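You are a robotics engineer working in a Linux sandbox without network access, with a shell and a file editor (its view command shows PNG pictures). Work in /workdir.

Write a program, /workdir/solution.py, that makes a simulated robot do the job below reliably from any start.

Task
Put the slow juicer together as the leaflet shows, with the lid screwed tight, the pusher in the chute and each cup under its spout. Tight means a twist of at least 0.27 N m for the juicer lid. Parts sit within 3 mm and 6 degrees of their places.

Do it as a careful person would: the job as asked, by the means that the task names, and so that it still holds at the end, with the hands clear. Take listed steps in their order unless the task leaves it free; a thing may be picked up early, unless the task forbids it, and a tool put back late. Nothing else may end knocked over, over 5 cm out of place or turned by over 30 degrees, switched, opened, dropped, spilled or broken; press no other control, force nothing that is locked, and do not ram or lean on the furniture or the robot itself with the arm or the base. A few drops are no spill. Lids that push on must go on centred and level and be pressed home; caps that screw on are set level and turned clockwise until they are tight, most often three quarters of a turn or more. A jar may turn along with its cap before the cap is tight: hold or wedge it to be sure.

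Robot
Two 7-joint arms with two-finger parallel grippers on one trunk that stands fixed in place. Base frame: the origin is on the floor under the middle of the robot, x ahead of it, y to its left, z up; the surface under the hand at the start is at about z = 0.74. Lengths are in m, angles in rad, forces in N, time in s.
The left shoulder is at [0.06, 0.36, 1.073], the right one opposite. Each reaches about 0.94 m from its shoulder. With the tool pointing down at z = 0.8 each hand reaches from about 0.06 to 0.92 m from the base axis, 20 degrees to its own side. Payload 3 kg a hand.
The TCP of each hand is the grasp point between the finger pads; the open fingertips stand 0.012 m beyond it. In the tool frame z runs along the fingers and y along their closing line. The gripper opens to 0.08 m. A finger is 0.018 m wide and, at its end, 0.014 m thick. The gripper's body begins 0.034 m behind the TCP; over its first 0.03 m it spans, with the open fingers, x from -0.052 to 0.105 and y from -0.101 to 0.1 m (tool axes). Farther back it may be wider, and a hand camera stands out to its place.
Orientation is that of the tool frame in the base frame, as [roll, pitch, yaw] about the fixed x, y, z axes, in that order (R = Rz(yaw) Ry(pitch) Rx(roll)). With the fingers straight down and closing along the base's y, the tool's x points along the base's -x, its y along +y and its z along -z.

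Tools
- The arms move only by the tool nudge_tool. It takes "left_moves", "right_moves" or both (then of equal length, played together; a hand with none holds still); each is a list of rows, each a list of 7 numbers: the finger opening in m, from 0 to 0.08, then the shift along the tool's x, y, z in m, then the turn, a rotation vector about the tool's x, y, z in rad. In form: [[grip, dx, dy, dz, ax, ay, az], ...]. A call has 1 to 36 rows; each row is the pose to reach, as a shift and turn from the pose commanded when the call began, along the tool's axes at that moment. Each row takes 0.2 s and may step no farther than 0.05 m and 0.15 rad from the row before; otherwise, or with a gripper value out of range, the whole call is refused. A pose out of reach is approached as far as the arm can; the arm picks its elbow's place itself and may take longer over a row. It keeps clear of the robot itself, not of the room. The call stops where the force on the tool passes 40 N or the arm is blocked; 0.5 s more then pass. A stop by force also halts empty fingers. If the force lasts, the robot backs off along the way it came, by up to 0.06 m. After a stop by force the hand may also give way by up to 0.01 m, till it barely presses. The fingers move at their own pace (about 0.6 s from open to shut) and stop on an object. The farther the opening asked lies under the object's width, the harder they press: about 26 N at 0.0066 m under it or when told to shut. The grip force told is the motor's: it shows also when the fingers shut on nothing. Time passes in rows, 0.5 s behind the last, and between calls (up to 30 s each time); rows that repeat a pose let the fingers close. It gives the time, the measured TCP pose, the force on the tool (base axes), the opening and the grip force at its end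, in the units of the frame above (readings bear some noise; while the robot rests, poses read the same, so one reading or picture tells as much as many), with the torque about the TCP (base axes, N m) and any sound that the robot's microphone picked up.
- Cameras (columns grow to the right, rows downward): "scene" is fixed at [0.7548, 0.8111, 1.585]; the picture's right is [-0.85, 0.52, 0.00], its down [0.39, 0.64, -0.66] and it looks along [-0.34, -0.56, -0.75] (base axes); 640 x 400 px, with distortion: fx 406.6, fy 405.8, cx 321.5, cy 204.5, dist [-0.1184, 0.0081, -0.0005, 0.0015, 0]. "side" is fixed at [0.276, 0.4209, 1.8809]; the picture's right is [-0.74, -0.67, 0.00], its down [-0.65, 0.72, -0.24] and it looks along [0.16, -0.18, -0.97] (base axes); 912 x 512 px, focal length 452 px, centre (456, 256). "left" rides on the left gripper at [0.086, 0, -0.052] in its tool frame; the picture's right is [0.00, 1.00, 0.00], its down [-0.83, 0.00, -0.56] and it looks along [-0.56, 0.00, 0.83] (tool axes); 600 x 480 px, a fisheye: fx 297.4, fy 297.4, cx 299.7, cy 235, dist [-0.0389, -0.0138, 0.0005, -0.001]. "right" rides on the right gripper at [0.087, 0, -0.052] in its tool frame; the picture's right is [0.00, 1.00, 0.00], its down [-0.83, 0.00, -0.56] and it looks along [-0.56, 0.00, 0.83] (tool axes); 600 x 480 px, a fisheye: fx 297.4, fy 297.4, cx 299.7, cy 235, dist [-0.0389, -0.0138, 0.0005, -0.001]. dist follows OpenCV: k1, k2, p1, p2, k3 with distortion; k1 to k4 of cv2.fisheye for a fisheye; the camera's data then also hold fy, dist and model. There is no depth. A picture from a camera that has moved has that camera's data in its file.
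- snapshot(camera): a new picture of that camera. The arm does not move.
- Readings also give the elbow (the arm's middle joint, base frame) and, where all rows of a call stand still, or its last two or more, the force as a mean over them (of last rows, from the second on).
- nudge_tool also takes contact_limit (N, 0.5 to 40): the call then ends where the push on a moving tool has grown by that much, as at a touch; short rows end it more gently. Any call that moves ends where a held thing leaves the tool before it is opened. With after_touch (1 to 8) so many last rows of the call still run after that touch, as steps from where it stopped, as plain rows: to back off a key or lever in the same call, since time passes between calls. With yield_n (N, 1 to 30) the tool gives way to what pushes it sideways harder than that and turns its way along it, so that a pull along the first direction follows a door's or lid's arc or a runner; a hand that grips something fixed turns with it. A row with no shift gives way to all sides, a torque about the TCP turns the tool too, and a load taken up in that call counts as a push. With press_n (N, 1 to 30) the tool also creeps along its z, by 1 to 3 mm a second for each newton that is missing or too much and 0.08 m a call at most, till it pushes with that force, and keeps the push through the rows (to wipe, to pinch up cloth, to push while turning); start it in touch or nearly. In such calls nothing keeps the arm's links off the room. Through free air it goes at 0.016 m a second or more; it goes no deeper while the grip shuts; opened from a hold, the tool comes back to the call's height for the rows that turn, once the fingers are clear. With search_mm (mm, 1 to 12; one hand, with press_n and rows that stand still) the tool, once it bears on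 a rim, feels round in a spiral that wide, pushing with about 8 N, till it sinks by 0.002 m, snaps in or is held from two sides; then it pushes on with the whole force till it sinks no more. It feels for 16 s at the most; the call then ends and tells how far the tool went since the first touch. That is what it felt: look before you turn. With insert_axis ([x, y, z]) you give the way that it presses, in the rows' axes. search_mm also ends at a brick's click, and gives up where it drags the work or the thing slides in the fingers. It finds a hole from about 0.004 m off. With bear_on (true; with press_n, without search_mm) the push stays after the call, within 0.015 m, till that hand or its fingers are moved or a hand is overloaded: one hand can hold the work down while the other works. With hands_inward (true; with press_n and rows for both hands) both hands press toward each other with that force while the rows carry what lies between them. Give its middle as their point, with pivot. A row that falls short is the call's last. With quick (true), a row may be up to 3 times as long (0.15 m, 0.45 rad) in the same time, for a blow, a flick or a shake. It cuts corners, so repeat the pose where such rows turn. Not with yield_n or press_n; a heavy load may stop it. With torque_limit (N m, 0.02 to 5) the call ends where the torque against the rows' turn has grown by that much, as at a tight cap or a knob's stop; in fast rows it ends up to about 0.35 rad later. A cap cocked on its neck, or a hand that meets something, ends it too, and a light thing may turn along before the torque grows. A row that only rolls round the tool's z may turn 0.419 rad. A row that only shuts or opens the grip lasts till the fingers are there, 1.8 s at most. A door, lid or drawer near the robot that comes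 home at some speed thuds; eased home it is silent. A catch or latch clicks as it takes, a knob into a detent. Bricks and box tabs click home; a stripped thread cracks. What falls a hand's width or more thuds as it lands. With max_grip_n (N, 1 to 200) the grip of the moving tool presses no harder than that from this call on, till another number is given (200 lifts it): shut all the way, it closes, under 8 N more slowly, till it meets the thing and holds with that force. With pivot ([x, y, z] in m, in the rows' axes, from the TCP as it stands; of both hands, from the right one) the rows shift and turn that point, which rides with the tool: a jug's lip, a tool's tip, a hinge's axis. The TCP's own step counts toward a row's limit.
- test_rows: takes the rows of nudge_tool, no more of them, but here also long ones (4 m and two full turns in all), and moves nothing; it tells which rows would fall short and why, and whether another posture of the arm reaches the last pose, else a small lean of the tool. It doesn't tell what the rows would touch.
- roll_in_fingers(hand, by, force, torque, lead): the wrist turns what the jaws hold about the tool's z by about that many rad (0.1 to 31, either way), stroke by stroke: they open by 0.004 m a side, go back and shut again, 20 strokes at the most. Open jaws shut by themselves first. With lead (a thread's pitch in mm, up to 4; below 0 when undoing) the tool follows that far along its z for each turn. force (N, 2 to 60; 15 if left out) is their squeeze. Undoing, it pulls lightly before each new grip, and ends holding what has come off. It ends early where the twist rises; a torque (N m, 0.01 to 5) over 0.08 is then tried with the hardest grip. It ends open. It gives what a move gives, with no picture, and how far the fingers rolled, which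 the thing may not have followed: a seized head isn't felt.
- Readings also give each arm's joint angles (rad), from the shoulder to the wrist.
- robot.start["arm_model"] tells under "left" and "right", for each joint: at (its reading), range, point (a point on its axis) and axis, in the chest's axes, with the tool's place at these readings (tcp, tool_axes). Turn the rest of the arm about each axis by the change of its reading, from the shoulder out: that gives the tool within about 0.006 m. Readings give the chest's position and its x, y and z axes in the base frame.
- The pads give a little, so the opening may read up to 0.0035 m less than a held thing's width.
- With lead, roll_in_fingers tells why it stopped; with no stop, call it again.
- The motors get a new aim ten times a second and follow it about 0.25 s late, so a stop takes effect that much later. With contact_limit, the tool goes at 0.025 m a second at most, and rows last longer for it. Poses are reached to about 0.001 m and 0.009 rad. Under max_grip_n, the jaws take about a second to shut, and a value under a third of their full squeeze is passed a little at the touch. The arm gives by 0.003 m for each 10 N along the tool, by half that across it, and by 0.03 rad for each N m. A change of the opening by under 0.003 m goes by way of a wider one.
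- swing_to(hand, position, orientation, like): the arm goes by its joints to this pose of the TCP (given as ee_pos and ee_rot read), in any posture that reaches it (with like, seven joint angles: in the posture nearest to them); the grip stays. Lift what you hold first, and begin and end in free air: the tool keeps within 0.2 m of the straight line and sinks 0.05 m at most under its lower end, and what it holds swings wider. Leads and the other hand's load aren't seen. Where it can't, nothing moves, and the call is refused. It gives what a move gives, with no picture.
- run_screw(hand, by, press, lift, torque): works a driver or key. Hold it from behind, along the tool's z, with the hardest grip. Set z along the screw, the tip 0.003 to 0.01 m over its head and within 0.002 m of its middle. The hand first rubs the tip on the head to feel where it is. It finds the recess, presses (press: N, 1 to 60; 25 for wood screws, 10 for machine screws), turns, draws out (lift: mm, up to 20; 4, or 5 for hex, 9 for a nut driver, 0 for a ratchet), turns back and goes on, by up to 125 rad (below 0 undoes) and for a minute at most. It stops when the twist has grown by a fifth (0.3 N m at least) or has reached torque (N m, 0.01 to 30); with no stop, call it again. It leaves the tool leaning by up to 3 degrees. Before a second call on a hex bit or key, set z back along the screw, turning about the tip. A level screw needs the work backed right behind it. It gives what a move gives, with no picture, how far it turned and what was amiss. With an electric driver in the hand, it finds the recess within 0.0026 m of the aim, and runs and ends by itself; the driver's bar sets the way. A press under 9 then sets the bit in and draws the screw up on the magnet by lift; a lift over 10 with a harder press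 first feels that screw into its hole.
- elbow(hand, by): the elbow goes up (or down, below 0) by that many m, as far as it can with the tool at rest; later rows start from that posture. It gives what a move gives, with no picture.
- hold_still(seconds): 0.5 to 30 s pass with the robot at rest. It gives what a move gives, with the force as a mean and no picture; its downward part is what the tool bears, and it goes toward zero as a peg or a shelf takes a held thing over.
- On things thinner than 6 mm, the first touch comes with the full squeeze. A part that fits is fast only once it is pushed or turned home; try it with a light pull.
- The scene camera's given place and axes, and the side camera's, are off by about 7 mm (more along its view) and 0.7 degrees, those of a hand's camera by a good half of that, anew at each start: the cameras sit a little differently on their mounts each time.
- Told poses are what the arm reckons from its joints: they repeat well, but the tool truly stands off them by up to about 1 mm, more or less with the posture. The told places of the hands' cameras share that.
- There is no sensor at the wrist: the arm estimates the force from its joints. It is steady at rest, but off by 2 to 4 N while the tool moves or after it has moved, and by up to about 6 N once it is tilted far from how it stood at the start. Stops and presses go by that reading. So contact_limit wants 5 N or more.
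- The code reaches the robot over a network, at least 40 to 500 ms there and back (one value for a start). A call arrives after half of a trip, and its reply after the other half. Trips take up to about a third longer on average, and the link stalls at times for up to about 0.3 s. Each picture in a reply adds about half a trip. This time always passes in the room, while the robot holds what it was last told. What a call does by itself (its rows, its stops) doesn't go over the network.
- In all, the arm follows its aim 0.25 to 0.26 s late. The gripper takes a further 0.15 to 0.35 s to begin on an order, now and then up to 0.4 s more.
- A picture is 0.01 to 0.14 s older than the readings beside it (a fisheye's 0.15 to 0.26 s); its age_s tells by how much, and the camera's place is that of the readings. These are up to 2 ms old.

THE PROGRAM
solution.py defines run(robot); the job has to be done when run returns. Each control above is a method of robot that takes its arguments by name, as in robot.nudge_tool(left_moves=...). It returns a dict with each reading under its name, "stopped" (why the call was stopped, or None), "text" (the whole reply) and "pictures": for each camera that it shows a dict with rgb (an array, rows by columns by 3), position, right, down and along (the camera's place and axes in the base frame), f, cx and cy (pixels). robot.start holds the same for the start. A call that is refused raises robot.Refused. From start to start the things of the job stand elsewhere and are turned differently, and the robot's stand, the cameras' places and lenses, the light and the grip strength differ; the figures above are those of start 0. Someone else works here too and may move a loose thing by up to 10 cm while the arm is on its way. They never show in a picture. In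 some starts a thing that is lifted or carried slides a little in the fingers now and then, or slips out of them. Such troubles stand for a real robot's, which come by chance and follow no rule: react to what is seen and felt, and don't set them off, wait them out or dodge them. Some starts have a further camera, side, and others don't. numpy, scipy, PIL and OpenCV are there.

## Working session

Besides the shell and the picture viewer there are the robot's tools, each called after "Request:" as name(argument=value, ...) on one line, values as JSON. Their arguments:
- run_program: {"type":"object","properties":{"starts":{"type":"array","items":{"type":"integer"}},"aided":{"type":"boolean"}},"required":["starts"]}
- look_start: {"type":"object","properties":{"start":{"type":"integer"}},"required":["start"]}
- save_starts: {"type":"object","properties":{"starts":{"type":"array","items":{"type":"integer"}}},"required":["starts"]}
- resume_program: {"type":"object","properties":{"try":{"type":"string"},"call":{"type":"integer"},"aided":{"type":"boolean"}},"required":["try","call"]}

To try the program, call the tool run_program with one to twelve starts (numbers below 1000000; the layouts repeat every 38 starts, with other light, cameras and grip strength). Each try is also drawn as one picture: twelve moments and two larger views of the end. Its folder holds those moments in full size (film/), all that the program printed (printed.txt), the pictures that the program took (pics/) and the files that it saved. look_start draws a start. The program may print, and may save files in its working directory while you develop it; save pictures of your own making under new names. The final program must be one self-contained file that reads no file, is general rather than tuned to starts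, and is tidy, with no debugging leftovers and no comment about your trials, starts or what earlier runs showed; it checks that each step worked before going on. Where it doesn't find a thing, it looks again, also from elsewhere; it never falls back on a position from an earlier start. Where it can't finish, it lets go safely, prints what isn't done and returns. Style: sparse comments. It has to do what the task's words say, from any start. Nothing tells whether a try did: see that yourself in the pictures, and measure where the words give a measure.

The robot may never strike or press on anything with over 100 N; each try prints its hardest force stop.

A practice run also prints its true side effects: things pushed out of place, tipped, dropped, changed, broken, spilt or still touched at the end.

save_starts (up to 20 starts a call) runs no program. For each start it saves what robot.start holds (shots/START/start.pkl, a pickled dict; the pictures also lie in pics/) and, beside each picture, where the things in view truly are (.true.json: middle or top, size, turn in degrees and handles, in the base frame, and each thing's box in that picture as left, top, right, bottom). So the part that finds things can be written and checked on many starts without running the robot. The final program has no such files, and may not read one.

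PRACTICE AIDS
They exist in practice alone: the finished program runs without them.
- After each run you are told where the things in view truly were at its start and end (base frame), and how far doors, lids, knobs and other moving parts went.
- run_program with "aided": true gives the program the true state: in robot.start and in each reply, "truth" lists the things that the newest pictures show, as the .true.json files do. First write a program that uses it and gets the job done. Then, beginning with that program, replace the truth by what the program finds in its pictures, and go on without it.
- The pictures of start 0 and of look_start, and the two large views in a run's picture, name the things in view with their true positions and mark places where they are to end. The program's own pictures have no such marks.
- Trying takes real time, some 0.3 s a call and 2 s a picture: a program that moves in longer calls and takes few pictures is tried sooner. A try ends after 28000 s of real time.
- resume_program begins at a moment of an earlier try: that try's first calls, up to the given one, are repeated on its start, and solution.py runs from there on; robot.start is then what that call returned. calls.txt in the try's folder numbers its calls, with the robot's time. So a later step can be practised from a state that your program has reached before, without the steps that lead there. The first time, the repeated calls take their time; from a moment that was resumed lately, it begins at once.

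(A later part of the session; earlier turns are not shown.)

```bash
cd /workdir && wc -l src/*.py && cat src/a_head.py src/b_shape.py src/c_view.py
```

```text
   87 src/a_head.py
   73 src/b_shape.py
  158 src/c_view.py
  213 src/d_parts.py
  176 src/e_arm.py
  165 src/f_plan.py
  378 src/g_job.py
 1250 total
"""Assembles the slow juicer: cups, bowl, seal, cage, sieve, auger, lid, pusher.

The hand cameras find each part by fitting its outline; the same fit measures how a part lies in the fingers.
"""
from collections import namedtuple

import cv2
import numpy as np
from scipy.spatial.transform import Rotation

MM = 0.001
TABLE = 0.74
BOARD = 0.011
UP = np.array([0.0, 0.0, 1.0])
DOWN = np.diag([-1.0, 1.0, -1.0])


# ---------------------------------------------------------------- geometry

def turn(vector):
    return cv2.Rodrigues(np.array(vector, float))[0]


def turn_of(R):
    return Rotation.from_matrix(R).as_rotvec()


def unit(v):
    return v / (np.linalg.norm(v, axis=-1, keepdims=True) + 1e-12)


def wrap(angle, period=2 * np.pi):
    return (angle + period / 2) % period - period / 2


def frame(p=(0, 0, 0), R=np.eye(3)):
    T = np.eye(4)
    T[:3, :3], T[:3, 3] = R, p
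    return T


def inverse(T):
    return frame(-T[:3, :3].T @ T[:3, 3], T[:3, :3].T)


def apply(T, points):
    return points @ T[:3, :3].T + T[:3, 3]


def spin(angle):
    return frame(R=turn([0, 0, angle]))


def raised(T, height):
    return frame(T[:3, 3] + UP * height, T[:3, :3])


def along(T, distance):
    return frame(T[:3, 3] + T[:3, 2] * distance, T[:3, :3])


def tilt_of(T):
    return np.arccos(np.clip(T[2, 2], -1, 1))


def yaw_of(T):
    return np.arctan2(T[1, 0] - T[0, 1], T[0, 0] + T[1, 1])


def skyward(T):
    """The direction round the frame's own z in which its side faces up."""
    return np.arctan2(T[2, 1], T[2, 0])


def pointing(yaw, pitch=0.0):
    return turn([0, 0, yaw]) @ turn([0, -pitch, 0]) @ DOWN


def between(A, B, t):
    R = A[:3, :3] @ turn(t * turn_of(A[:3, :3].T @ B[:3, :3]))
    return frame(A[:3, 3] + t * (B[:3, 3] - A[:3, 3]), R)


def box_corners(box):
    return np.array(np.meshgrid(*np.reshape(box, (3, 2)))).reshape(3, -1).T


# ---------------------------------------------------------------- shapes

class Shape:
    """Turned profiles [(r, z), ...] and boxes (x0, x1, y0, y1, z0, z1), in mm, standing on z = 0."""

    def __init__(self, profiles=(), boxes=(), rings=(), clear=False, pitch=3.0):
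        self.profiles = [np.array(p, float) * MM for p in profiles]
        self.boxes = [np.reshape(b, (3, 2)) * MM for b in boxes]
        self.clear, self.pitch = clear, pitch * MM
        self.radius = max([p[:, 0].max() for p in self.profiles], default=0.0)
        self.height = max([p[:, 1].max() for p in self.profiles] + [b[2, 1] for b in self.boxes])
        self.middle = UP * self.height / 2
        self.walls, creases = [], []
        filled = np.zeros((640, 320), np.uint8)
        for p in self.profiles:
            cv2.fillPoly(filled, [np.int32(np.round(p * 2000 + [0, 160]))], 1)
            step = np.roll(p, -1, 0) - p
            normals = unit(np.c_[step[:, 1], -step[:, 0]])
            for k in np.flatnonzero(p[:, 0] > 0):
                self.walls.append((p[k], step[k], normals[k]))
                creases.append(self._circle(*p[k], normals[k - 1], normals[k]))
        for y, r, z in rings:
            creases.append(self._circle(r * MM, z * MM, [0, 1], [0, -1]) + np.r_[0, y * MM, np.zeros(10)])
        creases += [line for box in self.boxes for line in self._box_lines(box)]
        self.creases = np.vstack(creases)
        outside, inside = (cv2.distanceTransform(m, cv2.DIST_L2, 5) for m in (1 - filled, filled))
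        self.field = np.minimum(outside - inside, 400) / 2000

    def _circle(self, r, z, first, second):
        a = np.linspace(0, 2 * np.pi, int(2 * np.pi * r / self.pitch) + 6, endpoint=False)[:, None]
        out = np.hstack([np.cos(a), np.sin(a), 0 * a])
        return np.hstack([out * r + UP * z, np.cross(UP, out)] + [out * n[0] + UP * n[1] for n in (first, second)])

    def _box_lines(self, box):
        for k in range(3):
            i, j = (k + 1) % 3, (k + 2) % 3
            for a, b in ((0, 0), (0, 1), (1, 0), (1, 1)):
                line = np.zeros((max(1, int(np.ptp(box[k]) / self.pitch)), 12))
                line[:, k] = box[k, 0] + np.ptp(box[k]) * (np.arange(len(line)) + 0.5) / len(line)
                line[:, [i, j, 3 + k, 6 + i, 9 + j]] = box[i, a], box[j, b], 1, 2 * a - 1, 2 * b - 1
                yield line

    def distance(self, points):
        r, z = np.hypot(points[..., 0], points[..., 1]), points[..., 2]
        d = self.field[np.clip(z * 2000 + 160.5, 0, 639).astype(int), np.minimum(r * 2000 + 0.5, 319).astype(int)]
        for box in self.boxes:
            over = np.maximum(box[:, 0] - points, points - box[:, 1])
            d = np.minimum(d, np.linalg.norm(np.maximum(over, 0), axis=-1) + np.minimum(over.max(-1), 0))
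        return d

    def outline(self, eye):
        """Points, tangents and weights of the edges that show from this place."""
        points, tangents, first, second = np.split(self.creases, 4, 1)
        facing = [((eye - points) * n).sum(1) > 0 for n in (first, second)]
        weights = np.where(facing[0] != facing[1], 1.0, 0.35 * (facing[0] | self.clear))
        for start, step, (nr, nz) in self.walls:
            count = int(np.linalg.norm(step) / self.pitch)
            cos = (nr * start[0] + nz * (start[1] - eye[2])) / (nr * np.hypot(*eye[:2]) + 1e-12)
            for side in (-1, 1) if count and abs(cos) < 0.97 else ():
                a = np.arctan2(eye[1], eye[0]) + side * np.arccos(cos)
                plane = np.array([[np.cos(a), np.sin(a), 0], UP])
                line = (start + step * (np.arange(count)[:, None] + 0.5) / count) @ plane
                points, weights = np.vstack([points, line]), np.r_[weights, np.ones(count)]
                tangents = np.vstack([tangents, np.tile(unit(step @ plane), (count, 1))])
        points, tangents, weights = (v[weights > 0] for v in (points, tangents, weights))
        if self.clear:
            return points, tangents, weights
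        reach = 0.002 * 1.14 ** np.arange(34)
        sight = points[:, None] + unit(eye - points)[:, None] * reach[:, None]
        shows = self.distance(sight).min(1) > -0.0007
        return points[shows], tangents[shows], weights[shows]


# ---------------------------------------------------------------- pictures

def finger_boxes(opening):
    for side in (-1, 1):
        for x, y0, y1, z0, z1 in ((9, 0, 14, -5, 12), (10, 7, 20, -14, -5), (10.5, 9, 26, -34, -14)):
            y = sorted(side * (opening / 2 + v * MM) for v in (y0, y1))
            yield np.array([-x * MM, x * MM, *y, z0 * MM, z1 * MM])


def told_pose(picture):
    return frame(picture['position'], np.array([picture[k] for k in ('right', 'down', 'along')]).T)


class View:
    """A hand camera's picture. The mount is the camera's true pose in its told frame.

    A tone is log brightness, red over green and green over blue, each relative to the table's wood.
    """

    def __init__(self, picture, tool, opening, mount):
        self.told = told_pose(picture)
        self.f, self.centre = picture['f'], np.array([picture['cx'], picture['cy']])
        self.lens, self.tool, self.opening = picture['dist'], tool, opening
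        rgb = cv2.GaussianBlur(np.float32(picture['rgb']), (0, 0), 0.7)
        level = cv2.GaussianBlur(rgb, (0, 0), 3) + 30
        mix = np.float32([[1 / 3, 1 / 3, 1 / 3], [1, 0, -1], [0.5, -1, 0.5]]).T
        self.slopes = [cv2.Scharr(rgb, -1, *d) / (32 * level) @ mix for d in ((1, 0), (0, 1))]
        self.lit = np.zeros(rgb.shape[:2], np.uint8)
        cv2.circle(self.lit, np.int32(self.centre), int(self.f * 0.98), 1, -1)
        self.noise = 0.012 + 1.2 * np.median(np.linalg.norm(self.slopes[0], axis=2)[self.lit > 0])
        tone = np.log(rgb + 12) @ np.float32([[1 / 3, 1 / 3, 1 / 3], [1, -1, 0], [0, 1, -1]]).T
        warm = tone[(self.lit > 0) & (tone[..., 1] + tone[..., 2] > 0.25)]
        self.tone = tone - np.median(warm[warm[:, 0] >= np.median(warm[:, 0])], 0) if len(warm) else tone
        self.mount(mount)

    def mount(self, mount):
        self.pose = self.told @ mount
        self.place, self.inward = self.pose[:3, 3], inverse(self.pose)
        hand = np.zeros_like(self.lit)
        for box in finger_boxes(self.opening):
            cv2.fillConvexPoly(hand, cv2.convexHull(np.int32(self.project(apply(self.tool, box_corners(box))))), 1)
        body = np.linspace([0.024, -0.104, -0.034], [0.024, 0.104, -0.034], 20)
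        edge = self.project(apply(self.tool, body))
        cv2.fillPoly(hand, [np.int32(np.vstack([edge, edge[[-1, 0]] + [0, 999]]))], 1)
        free = self.lit & (1 - hand)
        self.free = cv2.erode(free, np.ones((5, 5), np.uint8), borderValue=0, borderType=cv2.BORDER_CONSTANT)

    def cover(self, shape, pose):
        hull = cv2.convexHull(np.int32(self.project(apply(pose, shape.creases[:, :3]))))
        cv2.fillConvexPoly(self.free, hull, 0)
        cv2.polylines(self.free, [hull], True, 0, 5)

    def project(self, points):
        q = apply(self.inward, points)
        r = np.hypot(q[..., 0], q[..., 1]) + 1e-9
        a = np.arctan2(r, q[..., 2])
        k, s = self.lens, np.minimum(a * a, 1.7)
        return self.centre + q[..., :2] * (self.f * a * (1 + s * (k[0] + s * (k[1] + s * (k[2] + s * k[3])))) / r)[..., None]

    def pick(self, image, uv):
        u, v = (np.clip(uv[..., k] + 0.5, 0, image.shape[1 - k] - 1).astype(int) for k in (0, 1))
        return image[v, u]

    def sees(self, points):
        return self.pick(self.free, self.project(points)) > 0

    def sample(self, image, points):
        uv = np.float32(self.project(points))
        return cv2.remap(image, uv[..., 0], uv[..., 1], cv2.INTER_LINEAR), self.pick(self.free, uv)

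    def edges(self, shape, pose):
        points, tangents, weights = shape.outline(apply(inverse(pose), self.place))
        keep = self.sees(apply(pose, points))
        return points[keep], tangents[keep], weights[keep]

    def match(self, points, tangents, spread):
        """For each edge point: the way across it (pixels per metre), the offset of the picture's edge, and its support."""
        ray = points - self.place
        across, scale = unit(np.cross(ray, tangents)), self.f / np.linalg.norm(ray, axis=1, keepdims=True)
        uv, shifted, ahead = self.project(np.stack([points, points + across / scale, points + tangents * 1e-4]))
        t = unit(ahead - uv)
        n = np.c_[-t[:, 1], t[:, 0]]
        n *= ((shifted - uv) * n).sum(1, keepdims=True)
        step = max(0.5, spread / 5)
        s = np.arange(-13, 14) * step
        line = np.float32(uv[:, None] + s[:, None] * n[:, None])
        gx, gy = (cv2.remap(g, line[..., 0], line[..., 1], cv2.INTER_LINEAR) for g in self.slopes)
        tx, ty = np.float32(t.T[:, :, None, None])
        strong, stray = np.linalg.norm(gy * tx - gx * ty, axis=2), np.linalg.norm(gx * tx + gy * ty, axis=2)
        a, b, c = strong[:, :-2], strong[:, 1:-1], strong[:, 2:]
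        offset = s[1:-1] + step * 0.5 * (a - c) / np.minimum(a - 2 * b + c, -1e-9)
        power = (np.maximum(b - 1.5 * stray[:, 1:-1], 0) * ((b >= a) & (b > c))) ** 2
        offset = np.where(power > 0, offset, 0)
        weight = power / (power + self.noise ** 2) * np.exp(-0.5 * (offset / spread) ** 2)
        return across * scale, (weight * offset).sum(1) / (weight.sum(1) + 1e-9), weight.max(1)


def nudged(T, step):
    return frame(T[:3, 3] + step[:3], turn(step[3:]) @ T[:3, :3])


def normal_equations(view, edges, pose, spread, pivots):
    points, tangents, weights = edges
    points = apply(pose, points)
    across, offset, support = view.match(points, tangents @ pose[:3, :3].T, spread)
    J = np.hstack([np.hstack([across, np.cross(points - pivot, across)]) for pivot in pivots])
    weighted = J * (weights * support / (support + 0.15) / (4 + spread ** 2))[:, None]
    return weighted.T @ J, weighted.T @ offset


def fit(shape, pose, views, spreads=(5, 4, 3, 2, 1.5, 1, 1), freedom=(0.02,) * 3 + (0.3,) * 3, axes=np.eye(3)):
    """Moves the shape onto the pictures' edges; freedom says how far it may shift and turn along the axes."""
    basis = np.kron(np.eye(2), axes)
    stiffness = basis @ np.diag(np.array(freedom) ** -2.0) @ basis.T
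    centred, gone = pose @ frame(shape.middle), np.zeros(6)
    for k, spread in enumerate(spreads):
        if k % 3 == 0:
            edges = [view.edges(shape, pose) for view in views]
        H, b = stiffness.copy(), -stiffness @ gone
        for view, e in zip(views, edges):
            if len(e[0]):
                dH, db = normal_equations(view, e, pose, spread, [centred[:3, 3]])
                H, b = H + dH, b + db
        step = 1.3 * np.linalg.solve(H, b)
        centred, gone = nudged(centred, step), gone + step
        pose = centred @ frame(-shape.middle)
    return pose


def support(shape, pose, views):
    """The share of the shape's edges that the pictures confirm."""
    found, total = 0.0, 8.0
    for view in views:
        points, tangents, weights = view.edges(shape, pose)
        if len(points):
            found += weights @ view.match(apply(pose, points), tangents @ pose[:3, :3].T, 1.0)[2]
            total += weights.sum()
    return found / total


def calibrate(shape, pose, views, spreads=(8, 8, 7, 6, 5, 4, 4, 3, 3, 2, 2, 1.5, 1.5, 1, 1, 1, 0.8, 0.8)):
    """Finds the camera's mount and the pose of a standing shape together."""
    stiffness = np.diag(np.array([0.02, 0.02, 0.0004, 0.001, 0.001, 0.1] + [0.005] * 3 + [0.008] * 3) ** -2.0)
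    mount, gone = np.eye(4), np.zeros(12)
    for spread in spreads:
        H, b = stiffness.copy(), -stiffness @ gone
        for view in views:
            view.mount(mount)
            dH, db = normal_equations(view, view.edges(shape, pose), pose, spread, [pose[:3, 3], view.place])
            basis = np.kron(np.diag([1, 1, 0, 0]), np.eye(3)) - np.kron(np.diag([0, 0, 1, 1]), view.told[:3, :3])
            H, b = H + basis.T @ dH @ basis, b + basis.T @ db
        step = 1.3 * np.linalg.solve(H, b)
        pose, mount, gone = nudged(pose, step[:6]), nudged(mount, step[6:]), gone + step
    for view in views:
        view.mount(mount)
    return pose, mount
```

```bash
cd /workdir && cat src/d_parts.py src/e_arm.py
```

```text
# ---------------------------------------------------------------- parts

class Part:
    """Lengths in mm. The paint (tone, spread) shows at the spot (r, z); rims (r, z) guide the search.

    The seat is (mate, y and z in the base's frame, z at which the part first meets the others).
    A grip is (radius of the pinched wall or 0, TCP height, width, opening).
    """

    def __init__(self, name, profiles, paint, spot, seat=('', 0, 0, 0), grip=(), rims=(), lugs=(), order=0,
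                 drop=0, turns=False, **drawing):
        self.name, self.paint, self.order, self.turns = name, np.array(paint), order, turns
        self.round, self.shape = Shape(profiles, **drawing), Shape(profiles, lugs, **drawing)
        self.lugs = Shape(boxes=lugs, clear=True) if lugs else None
        around = np.arange(8) * np.pi / 4
        self.spots = np.c_[spot[0] * np.cos(around), spot[0] * np.sin(around), np.full(8, spot[1])] * MM
        self.rims = np.array(rims) * MM
        self.mate, self.entry, self.drop = seat[0], seat[3] * MM, drop * MM
        self.seat = frame([0, seat[1] * MM, seat[2] * MM], turn([0, 0, -np.pi / 2]))
        self.grip = np.array(grip) * MM
        self.pose = None

    def centre(self, pose=None):
        return apply(self.pose if pose is None else pose, self.shape.middle)

    def covers(self, places):
        local = apply(inverse(self.pose), places * [1, 1, 0] + UP * (TABLE + 0.01))
        return (self.shape.distance(local) < 0.012) | (np.linalg.norm((places - self.centre())[..., :2], axis=-1) < self.shape.radius)


CLEAR = [(-0.3, -0.13, -0.2), (0.4, 0.12, 0.14)]
GREY = [(-0.5, -0.15, -0.25), (0.7, 0.12, 0.14)]
DARK = [(-1.5, -0.13, -0.22), (0.5, 0.14, 0.16)]
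SURE = 0.42
BOARD_SHAPE = Shape(boxes=[(-150, 150, -130, 130, 0, 11)], pitch=8)
LEAFLET_SHAPE = Shape(boxes=[(0, 330, -215, 215, -120, 3)], pitch=50)


def make_base():
    body = [(0, 6), (60, 6), (54.9, 105.4), (54.9, 113.6), (50.9, 113.6), (50.9, 105.4), (6.4, 105.4), (6.4, 134.4),
            (4.3, 137), (0, 137)]
    base = Part('base', [body], [(-0.52, 0.48, -0.27), (0.6, 0.2, 0.13)], (30, 90))
    base.round = base.shape = Shape([body], [(-63.5, 63.5, -127.6, 127.6, 0, 6)], [(93, 28.8, 7), (-93, 28.8, 7)])
    return base


def make_parts():
    """The loose parts, in the leaflet's order."""
    cup = [(0, 0), (27, 0), (27.9, 78)]
    posts = [(42, 44.5, -4.7, 4.7, 8, 52), (-44.5, -42, -4.7, 4.7, 8, 52)]
    return [
        Part('juice cup', [cup + [(0, 78)]], CLEAR, (10, 60), ('base', 93, 8, 114), (0, 70, 55, 80), [(27, 0), (27, 78)], clear=True),
        Part('pulp cup', [cup + [(24.7, 78), (24, 4), (0, 4)]], DARK, (8, 70), ('base', -93, 8, 114), (0, 70, 55, 80), [(26.5, 78)]),
        Part('bowl', [[(0, 0), (49.7, 0), (49.7, 52), (0, 52)]], CLEAR, (28, 15), ('base', 0, 105.4, 137), (48.5, 48, 3, 30),
             [(49, 1), (49, 52)], [(49, 83.8, -14.1, 14.1, 1, 15.8), (-83.8, -49, -9.9, 9.9, 0, 14.7)], 1,
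             rings=[(0, 7.6, 3.4)], clear=True),
        Part('seal', [[(8.5, 0), (15, 0), (16, 1), (16, 9), (15, 10), (8.5, 10), (7.5, 9), (7.5, 1)]],
             [(-0.4, 0.37, 0.42), (0.4, 0.12, 0.16)], (11.5, 9),
             ('base', 0, 109.4, 137), (0, 14, 31, 50), drop=5, pitch=1.5),
        Part('cage', [[(41.7, z0), (45.8, z0), (45.8, z1), (41.7, z1)] for z0, z1 in ((0, 8), (52, 62))], GREY, (44, 61),
             ('bowl', 0, 109.4, 158), (43.8, 64, 4, 30), [(44, 6), (44, 61)], posts + [p[2:4] + p[:2] + p[4:] for p in posts], 4),
        Part('sieve', [[(0, 0), (28.8, 0), (40.2, 61.7), (40.3, 76), (36.8, 76), (25, 3), (0, 3)]], DARK, (15, 68),
             ('cage', 0, 109.4, 172), (38.6, 77, 3.5, 30), [(38.5, 76)]),
        Part('auger', [[(0, 0), (21.1, 0), (27.8, 56.4), (23.9, 62.6), (8.8, 63.6), (8.8, 84), (0, 84)]],
             [(-0.63, 0.23, 0.25), (0.35, 0.1, 0.14)], (10, 35), ('base', 0, 119.4, 186), (0, 79, 17.5, 44), turns=True, pitch=2),
        Part('lid', [[(0, 0), (54.8, 0), (51.1, 43), (22.6, 61), (22.6, 106), (0, 106)]], CLEAR, (35, 35), ('bowl', 0, 151.4, 172),
             (0, 94, 45, 80), [(54, 2), (51, 43), (22, 106)], turns=True, rings=[(0, 19.2, 57.4)], clear=True),
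        Part('pusher', [[(0, 0), (17.3, 0), (18.2, 42.2), (23.8, 42.2), (23.8, 45.8), (11.1, 47.3), (11.3, 68), (0, 68)]],
             [(-1.3, -0.14, -0.25), (0.4, 0.1, 0.12)], (8, 30), ('lid', 0, 211.2, 254), (0, 63, 23, 50), pitch=2),
    ]


def likeness(tones, paint):
    return np.exp(-0.5 * (((tones - paint[0]) / paint[1]) ** 2).sum(-1))


def table_grid(centre, half, step=0.0025):
    x, y = (np.arange(c - h, c + h, step) for c, h in zip(centre, half))
    return np.stack(np.meshgrid(x, y, [TABLE], indexing='ij'), -1)[:, :, 0]


def mean_over(views, grid, measure):
    """Averages a map over the views that see each place; near views count more."""
    total, count = 0.0, 0.2
    for view in views:
        tones, seen = view.sample(view.tone, grid)
        weight = seen * np.minimum(0.16 / ((grid - view.place) ** 2).sum(-1), 1.5) ** 1.5
        total, count = total + weight * measure(tones), count + weight
    return total / count


def rim_map(views, grid, radius):
    """How well a level circle of this radius, centred on each place of the grid, lies on edges."""
    def directions(tones):
        gx, gy = (cv2.Sobel(tones * np.float32([1, 2, 2]), -1, *d) / 8 for d in ((1, 0), (0, 1)))
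        return ((gx + 1j * gy) ** 2).sum(-1) / ((gx ** 2 + gy ** 2).sum(-1) + 0.03 ** 2)

    field, step = mean_over(views, grid, directions), grid[0, 1, 1] - grid[0, 0, 1]
    span = np.arange(-int(radius / step) - 3, int(radius / step) + 4) * step
    place = span + 1j * span[:, None]
    kernel = np.exp(-0.5 * ((abs(place) - radius) / 0.0025) ** 2 + 2j * np.angle(place))
    return sum(cv2.filter2D(f(field), -1, f(kernel), borderType=cv2.BORDER_CONSTANT) for f in (np.real, np.imag)) / abs(kernel).sum()


def likely_places(part, views, grid, taken):
    if len(part.rims):
        heat = np.max([sum(rim_map(views, grid + UP * (z + lift), r) for r, z in part.rims) for lift in (0, BOARD)], 0)
    else:
        heat = mean_over(views, grid + UP * (part.spots[0, 2] + 0.003), lambda tones: likeness(tones, part.paint))
        size = part.shape.radius / 0.005
        heat = cv2.GaussianBlur(heat, (0, 0), size) - 0.7 * cv2.GaussianBlur(heat, (0, 0), 2.5 * size)
    for other in taken:
        heat[other.covers(grid)] = 0
    places = []
    while len(places) < 5 and heat.max() > max([0.02] + [0.4 * h for h, _ in places]):
        place = grid[np.unravel_index(heat.argmax(), heat.shape)]
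        places.append((heat.max(), place))
        heat[np.linalg.norm(grid - place, axis=-1) < 0.04] = 0
    return [place for _, place in places]


def nearest_views(views, point, count=4):
    return sorted((v for v in views if v.sees(point)), key=lambda v: np.linalg.norm(v.place - point))[:count]


def merit(part, pose, views):
    points = apply(pose, part.spots)
    shades = [likeness(v.pick(v.tone, v.project(points[v.sees(points)])), part.paint) for v in views]
    paint = np.concatenate(shades + [[0.0]]).mean()
    return support(part.round, pose, views) * min(1.0, 0.4 + 2 * paint)


def attitudes(part, place, tilt, count):
    height = np.cos(tilt) * part.shape.height / 2 + np.sin(tilt) * part.shape.radius * 0.8 + 0.004
    for a in np.arange(count) * 2 * np.pi / count:
        yield frame(place + UP * height, turn([tilt * np.cos(a), tilt * np.sin(a), 0])) @ frame(-part.shape.middle)


def best_fit(part, starts, views):
    poses = [fit(part.round, pose, views, (7, 6, 5, 4, 3, 2)) for pose in starts]
    pose = fit(part.round, max(poses, key=lambda pose: merit(part, pose, views)), views, (3, 2, 1.5, 1, 1))
    return merit(part, pose, views), pose


def settled(part, pose, views):
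    """Refines a pose; a part that leans less than a board's edge would make it lean is stood flat."""
    pose = fit(part.shape, pose, views, (3, 2, 1.5, 1, 1))
    foot = TABLE + BOARD * (pose[2, 3] > TABLE + BOARD / 2)
    if tilt_of(pose) > 0.3 * BOARD / part.shape.radius or abs(pose[2, 3] - foot) > 0.004:
        return pose
    pose = frame([*part.centre(pose)[:2], foot], turn([0, 0, yaw_of(pose)]))
    return fit(part.shape, pose, views, (2, 1.5, 1, 1), (0.01, 0.01, 0.0003, 1e-4, 1e-4, 0.1))


def with_yaw(part, pose, views):
    turned = [pose @ spin(a) for a in np.arange(0, 2 * np.pi / part.order, 0.04)] if part.order else [pose]
    return max(turned, key=lambda pose: support(part.lugs, pose, views)) if part.order else pose


def search(part, views, grid, taken):
    """The part's pose on this stretch of the table, or None."""
    best = (SURE, None, None)
    for place in likely_places(part, views, grid, taken):
        near = nearest_views(views, place + part.shape.middle)
        score, pose = best_fit(part, attitudes(part, place, 0.0, 1), near)
        if score < 0.6:
            starts = [pose, *attitudes(part, place, np.arcsin(min(0.55, 0.009 / part.shape.radius)), 6)]
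            if part.name in ('auger', 'pusher'):
                starts += attitudes(part, place, 1.45, 10)
            score, pose = best_fit(part, starts, near)
        if score > best[0] and not any(other.covers(part.centre(pose)) for other in taken):
            best = (score, pose, near)
        if best[0] > 0.55:
            break
    _, pose, near = best
    return None if pose is None else settled(part, with_yaw(part, pose, near), near)


def find_sheet(views, centre, inside, outside, shade):
    """Places a large flat thing near the centre: the shade is high at the inside points and low at the outside ones."""
    points, shades = np.vstack([inside, outside]), [np.float32(shade(view.tone)) for view in views]
    best = frame(centre)
    for reach, steps, twist in ((0.12, 13, 0.4), (0.02, 9, 0.06)):
        shifts = np.linspace(-reach, reach, steps)
        poses = [nudged(best, np.array([x, y, 0, 0, 0, a])) for x in shifts for y in shifts for a in shifts * twist / reach]
        spots = np.array([apply(pose, points) for pose in poses])
        values, seen = np.array([view.sample(image, spots) for view, image in zip(views, shades)]).swapaxes(0, 1)
        means = (values * seen).sum(0) / (seen.sum(0) + 0.1)
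        scores = means[:, :len(inside)].mean(1) - means[:, len(inside):].mean(1)
        best = poses[scores.argmax()]
    return best if scores.max() > 0.25 else None


def border(x, y):
    t = np.linspace(-1, 1, 9)[:, None]
    return np.vstack([t * [x, 0, 0] + [0, s * y, 0] for s in (-1, 1)] + [t * [0, y, 0] + [s * x, 0, 0] for s in (-1, 1)])


def find_board(views, centre):
    inside, outside = (np.vstack([border(0.15 + d, 0.13 + d) for d in ds]) for ds in ((-0.006, -0.02), (0.006, 0.02)))
    pose = find_sheet(views, centre, inside + UP * BOARD, outside, lambda tone: np.clip(-2 * tone[..., 0], 0, 1))
    return None if pose is None else fit(BOARD_SHAPE, pose, views, freedom=(0.01, 0.01, 1e-4, 1e-4, 1e-4, 0.05))


def find_leaflet(views, centre):
    slope = frame(R=turn([0, -0.94, 0]))
    inside, outside = (np.vstack([border(0.1 + d, 0.21 + d)[:27] for d in ds]) + [0.1, 0, 0] for ds in ((-0.006, -0.02), (0.008, 0.02)))
    inside, outside = apply(slope, inside), apply(slope, outside)
    outside[:, 2] = np.maximum(outside[:, 2], 0)
    pose = find_sheet(views, centre, inside, outside, lambda tone: np.clip(-3 * (tone[..., 1] + tone[..., 2]), 0, 1))
    return None if pose is None else pose @ slope


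# ---------------------------------------------------------------- arms

class Trouble(Exception):
    """A step did not go as planned."""


def box_skin(box, pitch=16):
    lines = [np.linspace(a, b, int((b - a) / pitch) + 2) for a, b in np.reshape(box, (3, 2))]
    points = np.stack(np.meshgrid(*lines), -1).reshape(-1, 3)
    return points[((points == box[::2]) | (points == box[1::2])).any(1)] * MM


HAND = np.vstack([box_skin(box) for box in ((-19, 19, -104, 104, -50, -34), (-30, 30, -104, 104, -100, -50),
                                            (-52, -30, -16, 16, -80, -46), (30, 110, -15, 15, -80, -50))])


def finger_points(opening):
    return np.vstack([box_corners(box) for box in finger_boxes(opening)])


def gap_between(A, B):
    return np.linalg.norm(A[:3, 3] - B[:3, 3]), np.linalg.norm(turn_of(A[:3, :3].T @ B[:3, :3]))


def eased(rows):
    """Shares of a way that takes this many rows at full speed, with a soft start and end."""
    k = np.arange(1, int(np.ceil(rows + 1.6)) + 1)
    steps = np.minimum(1, np.minimum(k, k[::-1]) / 2.5)
    return np.cumsum(steps) / steps.sum()


def line(A, B, step=0.04):
    distance, angle = gap_between(A, B)
    if distance < 1e-4 and angle < 1e-3:
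        return []
    return [between(A, B, t) for t in eased(max(distance / step, angle / 0.12))]


class Arm:
    def __init__(self, robot, side):
        self.robot, self.side, self.sign = robot, side, 1 if side == 'left' else -1
        start, model = robot.start, robot.start['arm_model'][side]
        self.chest = frame(start['chest position'], np.array(start['chest axes']).T)
        self.zero, self.limits, self.points, self.axes = (np.array(model[k]) for k in ('at', 'range', 'point', 'axis'))
        self.tip = frame(model['tcp'], np.array(model['tool_axes']).T)
        self.shoulder = apply(self.chest, self.points[0])
        self.mount, self.grip, self.parked, self.solved = np.eye(4), 0.08, False, {}
        self.load = self.held = None
        self.read(start)
        self.camera = inverse(self.pose) @ told_pose(start['pictures'][side])

    def read(self, reply):
        value = lambda name: np.array(reply[f'{self.side}_{name}'])
        self.pose = frame(value('ee_pos'), Rotation.from_euler('xyz', value('ee_rot')).as_matrix())
        self.width, self.torque, self.joints = float(value('gripper_width')), value('ft_torque'), value('joint angles')
        return reply

    def chain(self, joints):
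        T, points, axes = self.chest, [], []
        for point, axis, angle in zip(self.points, self.axes, joints - self.zero):
            points.append(apply(T, point))
            axes.append(T[:3, :3] @ axis)
            R = turn(unit(axis) * angle)
            T = T @ frame(point - R @ point, R)
        return T @ self.tip, np.array(points), np.array(axes)

    def posture(self, pose):
        """Joint angles for the pose with the elbow up, whatever their limits; None where it is out of reach."""
        key = np.round(pose[:3], 4).tobytes()
        if key not in self.solved:
            wrist = along(pose, -0.2)[:3, 3] - self.shoulder
            heading = np.arctan2(wrist[1], wrist[0])
            joints = np.array([-self.sign * heading, 0.3, 0, 2.0, 0, 0.8, self.sign * (yaw_of(pose @ frame(R=DOWN)) - heading)])
            self.solved[key], straight = None, np.array([0, 0, 1, 0, 0.6, 0, 0]) * 1e-5
            for _ in range(16):
                T, points, axes = self.chain(joints)
                error = np.r_[pose[:3, 3] - T[:3, 3], turn_of(pose[:3, :3] @ T[:3, :3].T)]
                J = np.vstack([np.cross(axes, T[:3, 3] - points).T, axes.T])
                step = np.linalg.solve(J.T @ J + np.diag(straight + 3e-6), J.T @ error - straight * joints)
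                if np.abs(error).max() < 5e-4 and np.abs(step).max() < 0.03:
                    joints[6] = self.limits[6].mean() + wrap(joints[6] - self.limits[6].mean())
                    self.solved[key] = joints
                    break
                joints = joints + step / max(1, np.abs(step).max() / 0.5)
        return self.solved[key]

    def reaches(self, pose):
        joints = self.posture(pose)
        return joints is not None and joints[3] > 0.75 and np.abs(joints[4]) < 1.7 and (
            np.minimum(joints - self.limits[:, 0], self.limits[:, 1] - joints) > [0.2, 0.2, 0.2, 0.155, 0.2, 0.2, 0.18]).all()

    def clockwise_room(self, joints):
        return joints[6] - self.limits[6, 0] if self.sign > 0 else self.limits[6, 1] - joints[6]

    def bulk(self, pose):
        """Centres and radii of balls round the hand's body, the wrist and the forearm."""
        points = self.chain(self.posture(pose))[1]
        links = [along(pose, -0.14)[:3, 3], along(pose, -0.23)[:3, 3], *np.linspace(points[4], points[3], 5)]
        return np.vstack([apply(pose, HAND), links]), np.r_[np.full(len(HAND), 0.004), np.full(len(links), 0.068)]

    def tips(self):
        """Points of the fingers and of what they hold, in the tool frame."""
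        if self.load is None:
            return finger_points(self.grip)
        return np.vstack([finger_points(self.width), apply(self.held, self.load.shape.creases[::3, :3])])

    def over(self, pose, height):
        """The pose lifted till nothing hangs below the height, and shifted where the elbow would stretch or fold too far."""
        lowest = apply(pose, np.vstack([HAND, self.tips()]))[:, 2].min()
        lifted = raised(pose, max(0.0, TABLE + height - lowest))
        inward = unit((self.shoulder - lifted[:3, 3]) * [1, 1, 0])
        for distance in sorted(np.arange(-0.08, 0.15, 0.01), key=abs):
            joints = self.posture(frame(lifted[:3, 3] + inward * distance, pose[:3, :3]))
            if joints is not None and 0.72 < joints[3] < 2.93:
                return frame(lifted[:3, 3] + inward * distance, pose[:3, :3])
        return None

    def sweep(self, A, B):
        """A way at even height along which the joints turn steadily."""
        first, last = self.posture(A), self.posture(B)

        def at(t):
            pose = self.chain(first + t * (last - first))[0]
            return raised(pose, A[2, 3] + t * (B[2, 3] - A[2, 3]) - pose[2, 3])

        poses = [at(t) for t in np.linspace(0, 1, 9)]
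        distance, angle = 8 * np.max([gap_between(*pair) for pair in zip(poses, poses[1:])], 0)
        return [at(t) for t in eased(max(distance / 0.04, angle / 0.13))[:-1]] + [B]

    def straighten(self, pose):
        """The elbow wanders sideways from move to move; this brings it back up while the hand stays at the pose."""
        joints = self.posture(pose)
        if np.abs(self.joints - joints).max() > 0.35:
            try:
                self.read(self.robot.swing_to(hand=self.side, position=pose[:3, 3].tolist(), like=joints.tolist(),
                                              orientation=Rotation.from_matrix(pose[:3, :3]).as_euler('xyz').tolist()))
            except self.robot.Refused:
                self.read(self.robot.elbow(hand=self.side, by=0.1))

    def play(self, poses, **feel):
        """Runs through the poses, one a row. A call that feels returns why it stopped; for others a stop is trouble."""
        self.parked = False
        while poses:
            rows = []
            for pose in poses[:36]:
                step = inverse(self.pose) @ pose
                rows.append([self.grip, *step[:3, 3].tolist(), *turn_of(step[:3, :3]).tolist()])
                if np.linalg.norm(rows[-1][4:]) > 2.9:
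                    break
            try:
                stopped = self.read(self.robot.nudge_tool(**{self.side + '_moves': rows}, **feel))['stopped']
            except self.robot.Refused as refusal:
                raise Trouble(f'a move was refused: {refusal}')
            if self.load is not None and self.width < 0.0012:
                raise Trouble(f'the {self.load.name} slipped out of the fingers')
            if stopped and feel:
                return stopped
            distance, angle = gap_between(self.pose, poses[len(rows) - 1])
            if stopped or not feel and (distance > 0.008 or angle > 0.04):
                raise Trouble(f'the {self.side} arm was held up: {stopped or "out of reach"}')
            poses = poses[len(rows):]
        return None

    def move(self, goal, step=0.04, **feel):
        return self.play(line(self.pose, goal, step), **feel)

    def fingers(self, opening):
        self.grip = float(min(opening, 0.08))
        self.play([self.pose] * 2)

    def look(self):
        picture = self.robot.snapshot(camera=self.side)['pictures'][self.side]
        self.pose = told_pose(picture) @ inverse(self.camera)
        return View(picture, self.pose, self.width, self.mount)
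```

```bash
cd /workdir && cat src/f_plan.py
```

```text
# ---------------------------------------------------------------- planning

Thing = namedtuple('Thing', 'shape pose')
Pick = namedtuple('Pick', 'cost arm grip opening width')
Plan = namedtuple('Plan', 'cost pick goal seats')
AREA = (0.33, 0.66)
HEADROOM = 1.38
QUARTERS = np.arange(20) * np.pi / 10


class Bench:
    """What stands where, and which grips and ways that leaves."""

    def __init__(self, arms):
        self.arms, self.base, self.parts = arms, make_base(), make_parts()
        self.boards, self.leaflets, self.seated, self.keep_free = [], [], [], []

    def known(self, but=None):
        return [part for part in [self.base] + self.parts if part.pose is not None and part is not but]

    def other(self, arm):
        return self.arms[arm.sign > 0]

    def rest_pose(self, arm):
        y = 0.0 if self.base.pose is None else self.base.pose[1, 3]
        return frame([0.35, y + 0.48 * arm.sign, 1.12], DOWN)

    def gaps(self, points, radii, things):
        return [(thing.shape.distance(apply(inverse(thing.pose), points)) - radii).min() for thing in things
                if np.linalg.norm(points - thing.pose[:3, 3], axis=1).min() < 0.35]

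    def room_gaps(self, points, radii):
        gaps = [(points[:, 2] - radii).min() - TABLE]
        if self.base.pose is not None:
            x, y, _ = (points - self.base.pose[:3, 3]).T
            gaps += [AREA[1] + 0.04 - (np.abs(y) + radii).max(), (np.maximum(0.2 - x, HEADROOM - points[:, 2]) - radii).min()]
        return gaps + self.gaps(points, radii, self.boards + self.leaflets)

    def risk(self, arm, pose, tips, part=None, nested=False):
        """Grows as the hand nears other things; infinite where it touches one or the arm does not reach."""
        if not arm.reaches(pose):
            return np.inf
        (body, radii), tips = arm.bulk(pose), apply(pose, tips)
        others = self.known(part)
        gaps = self.room_gaps(body, radii) + self.gaps(body, radii, others) + self.room_gaps(tips, 0.0)
        gaps.append((np.linalg.norm(body - along(self.rest_pose(self.other(arm)), -0.12)[:3, 3], axis=1) - radii).min() - 0.15)
        gaps += self.gaps(tips, 0.002, [other for other in others if not (nested and other in self.seated)])
        return np.inf if min(gaps) < 0 else np.exp(-np.array(gaps) / 0.01).sum()

    def visit_cost(self, arm, pose, opening, part, nested=False):
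        """The cost of bringing the hand down to the pose and taking it away again."""
        cost, tips = 0.0, finger_points(opening)
        for stop in (pose, along(pose, -0.05), raised(pose, 0.04)):
            cost += self.risk(arm, stop, tips, part, nested)
            if cost == np.inf:
                return cost
        joints = arm.posture(pose)
        return cost + 0.03 * (joints[6] - arm.limits[6].mean()) ** 2 + 2 * max(0, 1.1 - joints[3]) + 0.3 * abs(joints[4])

    def grips(self, part, pose):
        """Tool poses in the part's frame, each with its cost; the fingers reach equally deep at every lean."""
        wall, height, _, _ = part.grip
        tilt, angles = tilt_of(pose), []
        if tilt < 1.1:
            angles += [(6 * abs(lean), yaw, lean) for lean in np.arange(-4, 5) * 0.18 for yaw in QUARTERS]
        if not wall and 0.3 < tilt < 2.0:
            for lean in np.arange(max(0.3, tilt - 0.8), min(tilt + 0.8, 1.7), 0.1):
                cost = abs(lean - 0.85) + 4 * (tilt < 1.1)
                angles += [(cost, skyward(pose), -lean), (cost, skyward(pose) + np.pi, lean)]
        for cost, yaw, lean in sorted(angles):
            R, corner = pointing(yaw, lean), 0.012 * (np.cos(lean) - 1) + 0.009 * abs(np.sin(lean))
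            for side in (-1, 1) if wall else (0,):
                yield cost, frame(UP * (height + corner) + R[:, 1] * wall * side, R)

    def picks(self, part, pose):
        found, bound = [], np.inf
        _, _, width, opening = part.grip
        for cost, grip in self.grips(part, pose):
            if cost > bound:
                break
            for arm in self.arms:
                beyond = arm.sign * (self.base.pose[1, 3] - pose[1, 3])
                if beyond < 0.4 and part.shape.distance(apply(grip, HAND)).min() > 0.006:
                    total = cost + self.visit_cost(arm, pose @ grip, opening, part) + 2 * max(beyond, -0.1) + 15 * max(beyond - 0.2, 0)
                    found.append(Pick(total, arm, grip, opening, width))
                    bound = min(bound, total + 2)
        return sorted((pick for pick in found if pick.cost < np.inf), key=lambda pick: pick.cost)

    def seat_of(self, part):
        return self.base.pose @ part.seat

    def seat_cost(self, part, pick, tool):
        if part.turns and tilt_of(tool) < np.pi - 0.13:
            return np.inf
        cost = self.visit_cost(pick.arm, raised(tool, part.drop), pick.width + 0.007, part, nested=True)
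        cost += self.risk(pick.arm, raised(tool, part.entry - part.seat[2, 3] + 0.03), np.zeros((1, 3)), part)
        if part.name == 'lid' and cost < np.inf:
            cost += 0.5 * max(0, 5.3 - pick.arm.clockwise_room(pick.arm.posture(tool)))
        return cost

    def cheapest(self, part, picks, goals, seats):
        best, costs = Plan(np.inf, None, None, seats), {}
        for pick in picks:
            for goal in goals if pick.cost < best.cost else ():
                tool = goal @ pick.grip
                key = pick.arm.side, (np.round(tool, 3) + 0.0).tobytes()
                if key not in costs:
                    costs[key] = (self.seat_cost(part, pick, tool) if seats else
                                  self.visit_cost(pick.arm, tool, pick.opening, part))
                if pick.cost + costs[key] < best.cost:
                    best = Plan(pick.cost + costs[key], pick, goal, seats)
        return best if best.pick else None

    def free_spots(self, part, room):
        """Level places to put a part down for a fresh grip, the roomiest and nearest first."""
        home = self.base.pose[:3, 3] - [0.1, 0, 0]
        spots = table_grid(home[:2] + [0.06, 0], (0.13, 0.42), 0.02).reshape(-1, 3)
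        for board in self.boards:
            outside = (np.abs(apply(inverse(board.pose), spots))[:, :2] - [0.15, 0.13]).max(1)
            spots = (spots + UP * BOARD * (outside < 0)[:, None])[np.abs(outside) > room + 0.012]
        gaps = np.min([other.shape.distance(apply(inverse(other.pose), spots + UP * z))
                       for other in self.known(part) + self.leaflets for z in (0.003, 0.05)], 0) - room
        for place in self.keep_free:
            gaps = np.minimum(gaps, np.linalg.norm(spots - place, axis=1) - 0.25)
        costs = np.linalg.norm(spots - home, axis=1) + 0.5 * np.linalg.norm(spots - part.centre(), axis=1) - 5 * np.minimum(gaps, 0.09)
        chosen = []
        for k in np.argsort(costs):
            if gaps[k] > 0.025 and all(np.linalg.norm(spots[k] - other) > 0.07 for other in chosen):
                chosen.append(spots[k])
        return chosen[:8]

    def stopovers(self, part, pose):
        """Sets of poses on the table: upright; for the seal also slanting, as it falls flat; for a lying part also lying."""
        def slanted(spot, tilt, heading):
            pose_there = frame(spot) @ spin(heading) @ frame(R=turn([0, tilt, 0])) @ spin(np.pi - skyward(pose))
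            pose_there = pose_there @ frame(-part.shape.middle)
            return raised(pose_there, spot[2] - apply(pose_there, part.shape.creases[:, :3])[:, 2].min())

        spots = self.free_spots(part, part.shape.radius if part.order != 1 else 0.085)
        for tilt in (0, 0.45, 0.85) if part.name == 'seal' else (0,):
            for spot in spots:
                yield [slanted(spot, tilt, heading) for heading in QUARTERS]
        if tilt_of(pose) > 1.1:
            for spot in self.free_spots(part, part.shape.height / 2)[:4]:
                for heading in np.pi + np.array([0, 0.8, -0.8, 1.6, -1.6]):
                    yield [slanted(spot, tilt_of(pose), heading)]

    def plan(self, part, pose, picks=None, stops=2, seats=True):
        """The next move for a part: onto its seat, or else to a place from which the seat can be reached."""
        picks = self.picks(part, pose) if picks is None else picks
        if not picks:
            return None
        if seats and tilt_of(pose) < 1.1:
            yaws = np.arange(part.order) * 2 * np.pi / part.order if part.order else QUARTERS
            plan = self.cheapest(part, picks, [self.seat_of(part) @ spin(yaw) for yaw in yaws], True)
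            if plan:
                return plan
        for goals in self.stopovers(part, pose) if stops else ():
            lies = tilt_of(goals[0]) > 1.1
            plan = self.cheapest(part, picks[:30], goals, False) if stops > lies else None
            if plan and (0.1 < tilt_of(plan.goal) < 1.1 or self.plan(part, plan.goal, stops=int(lies))):
                return plan
        return None
```

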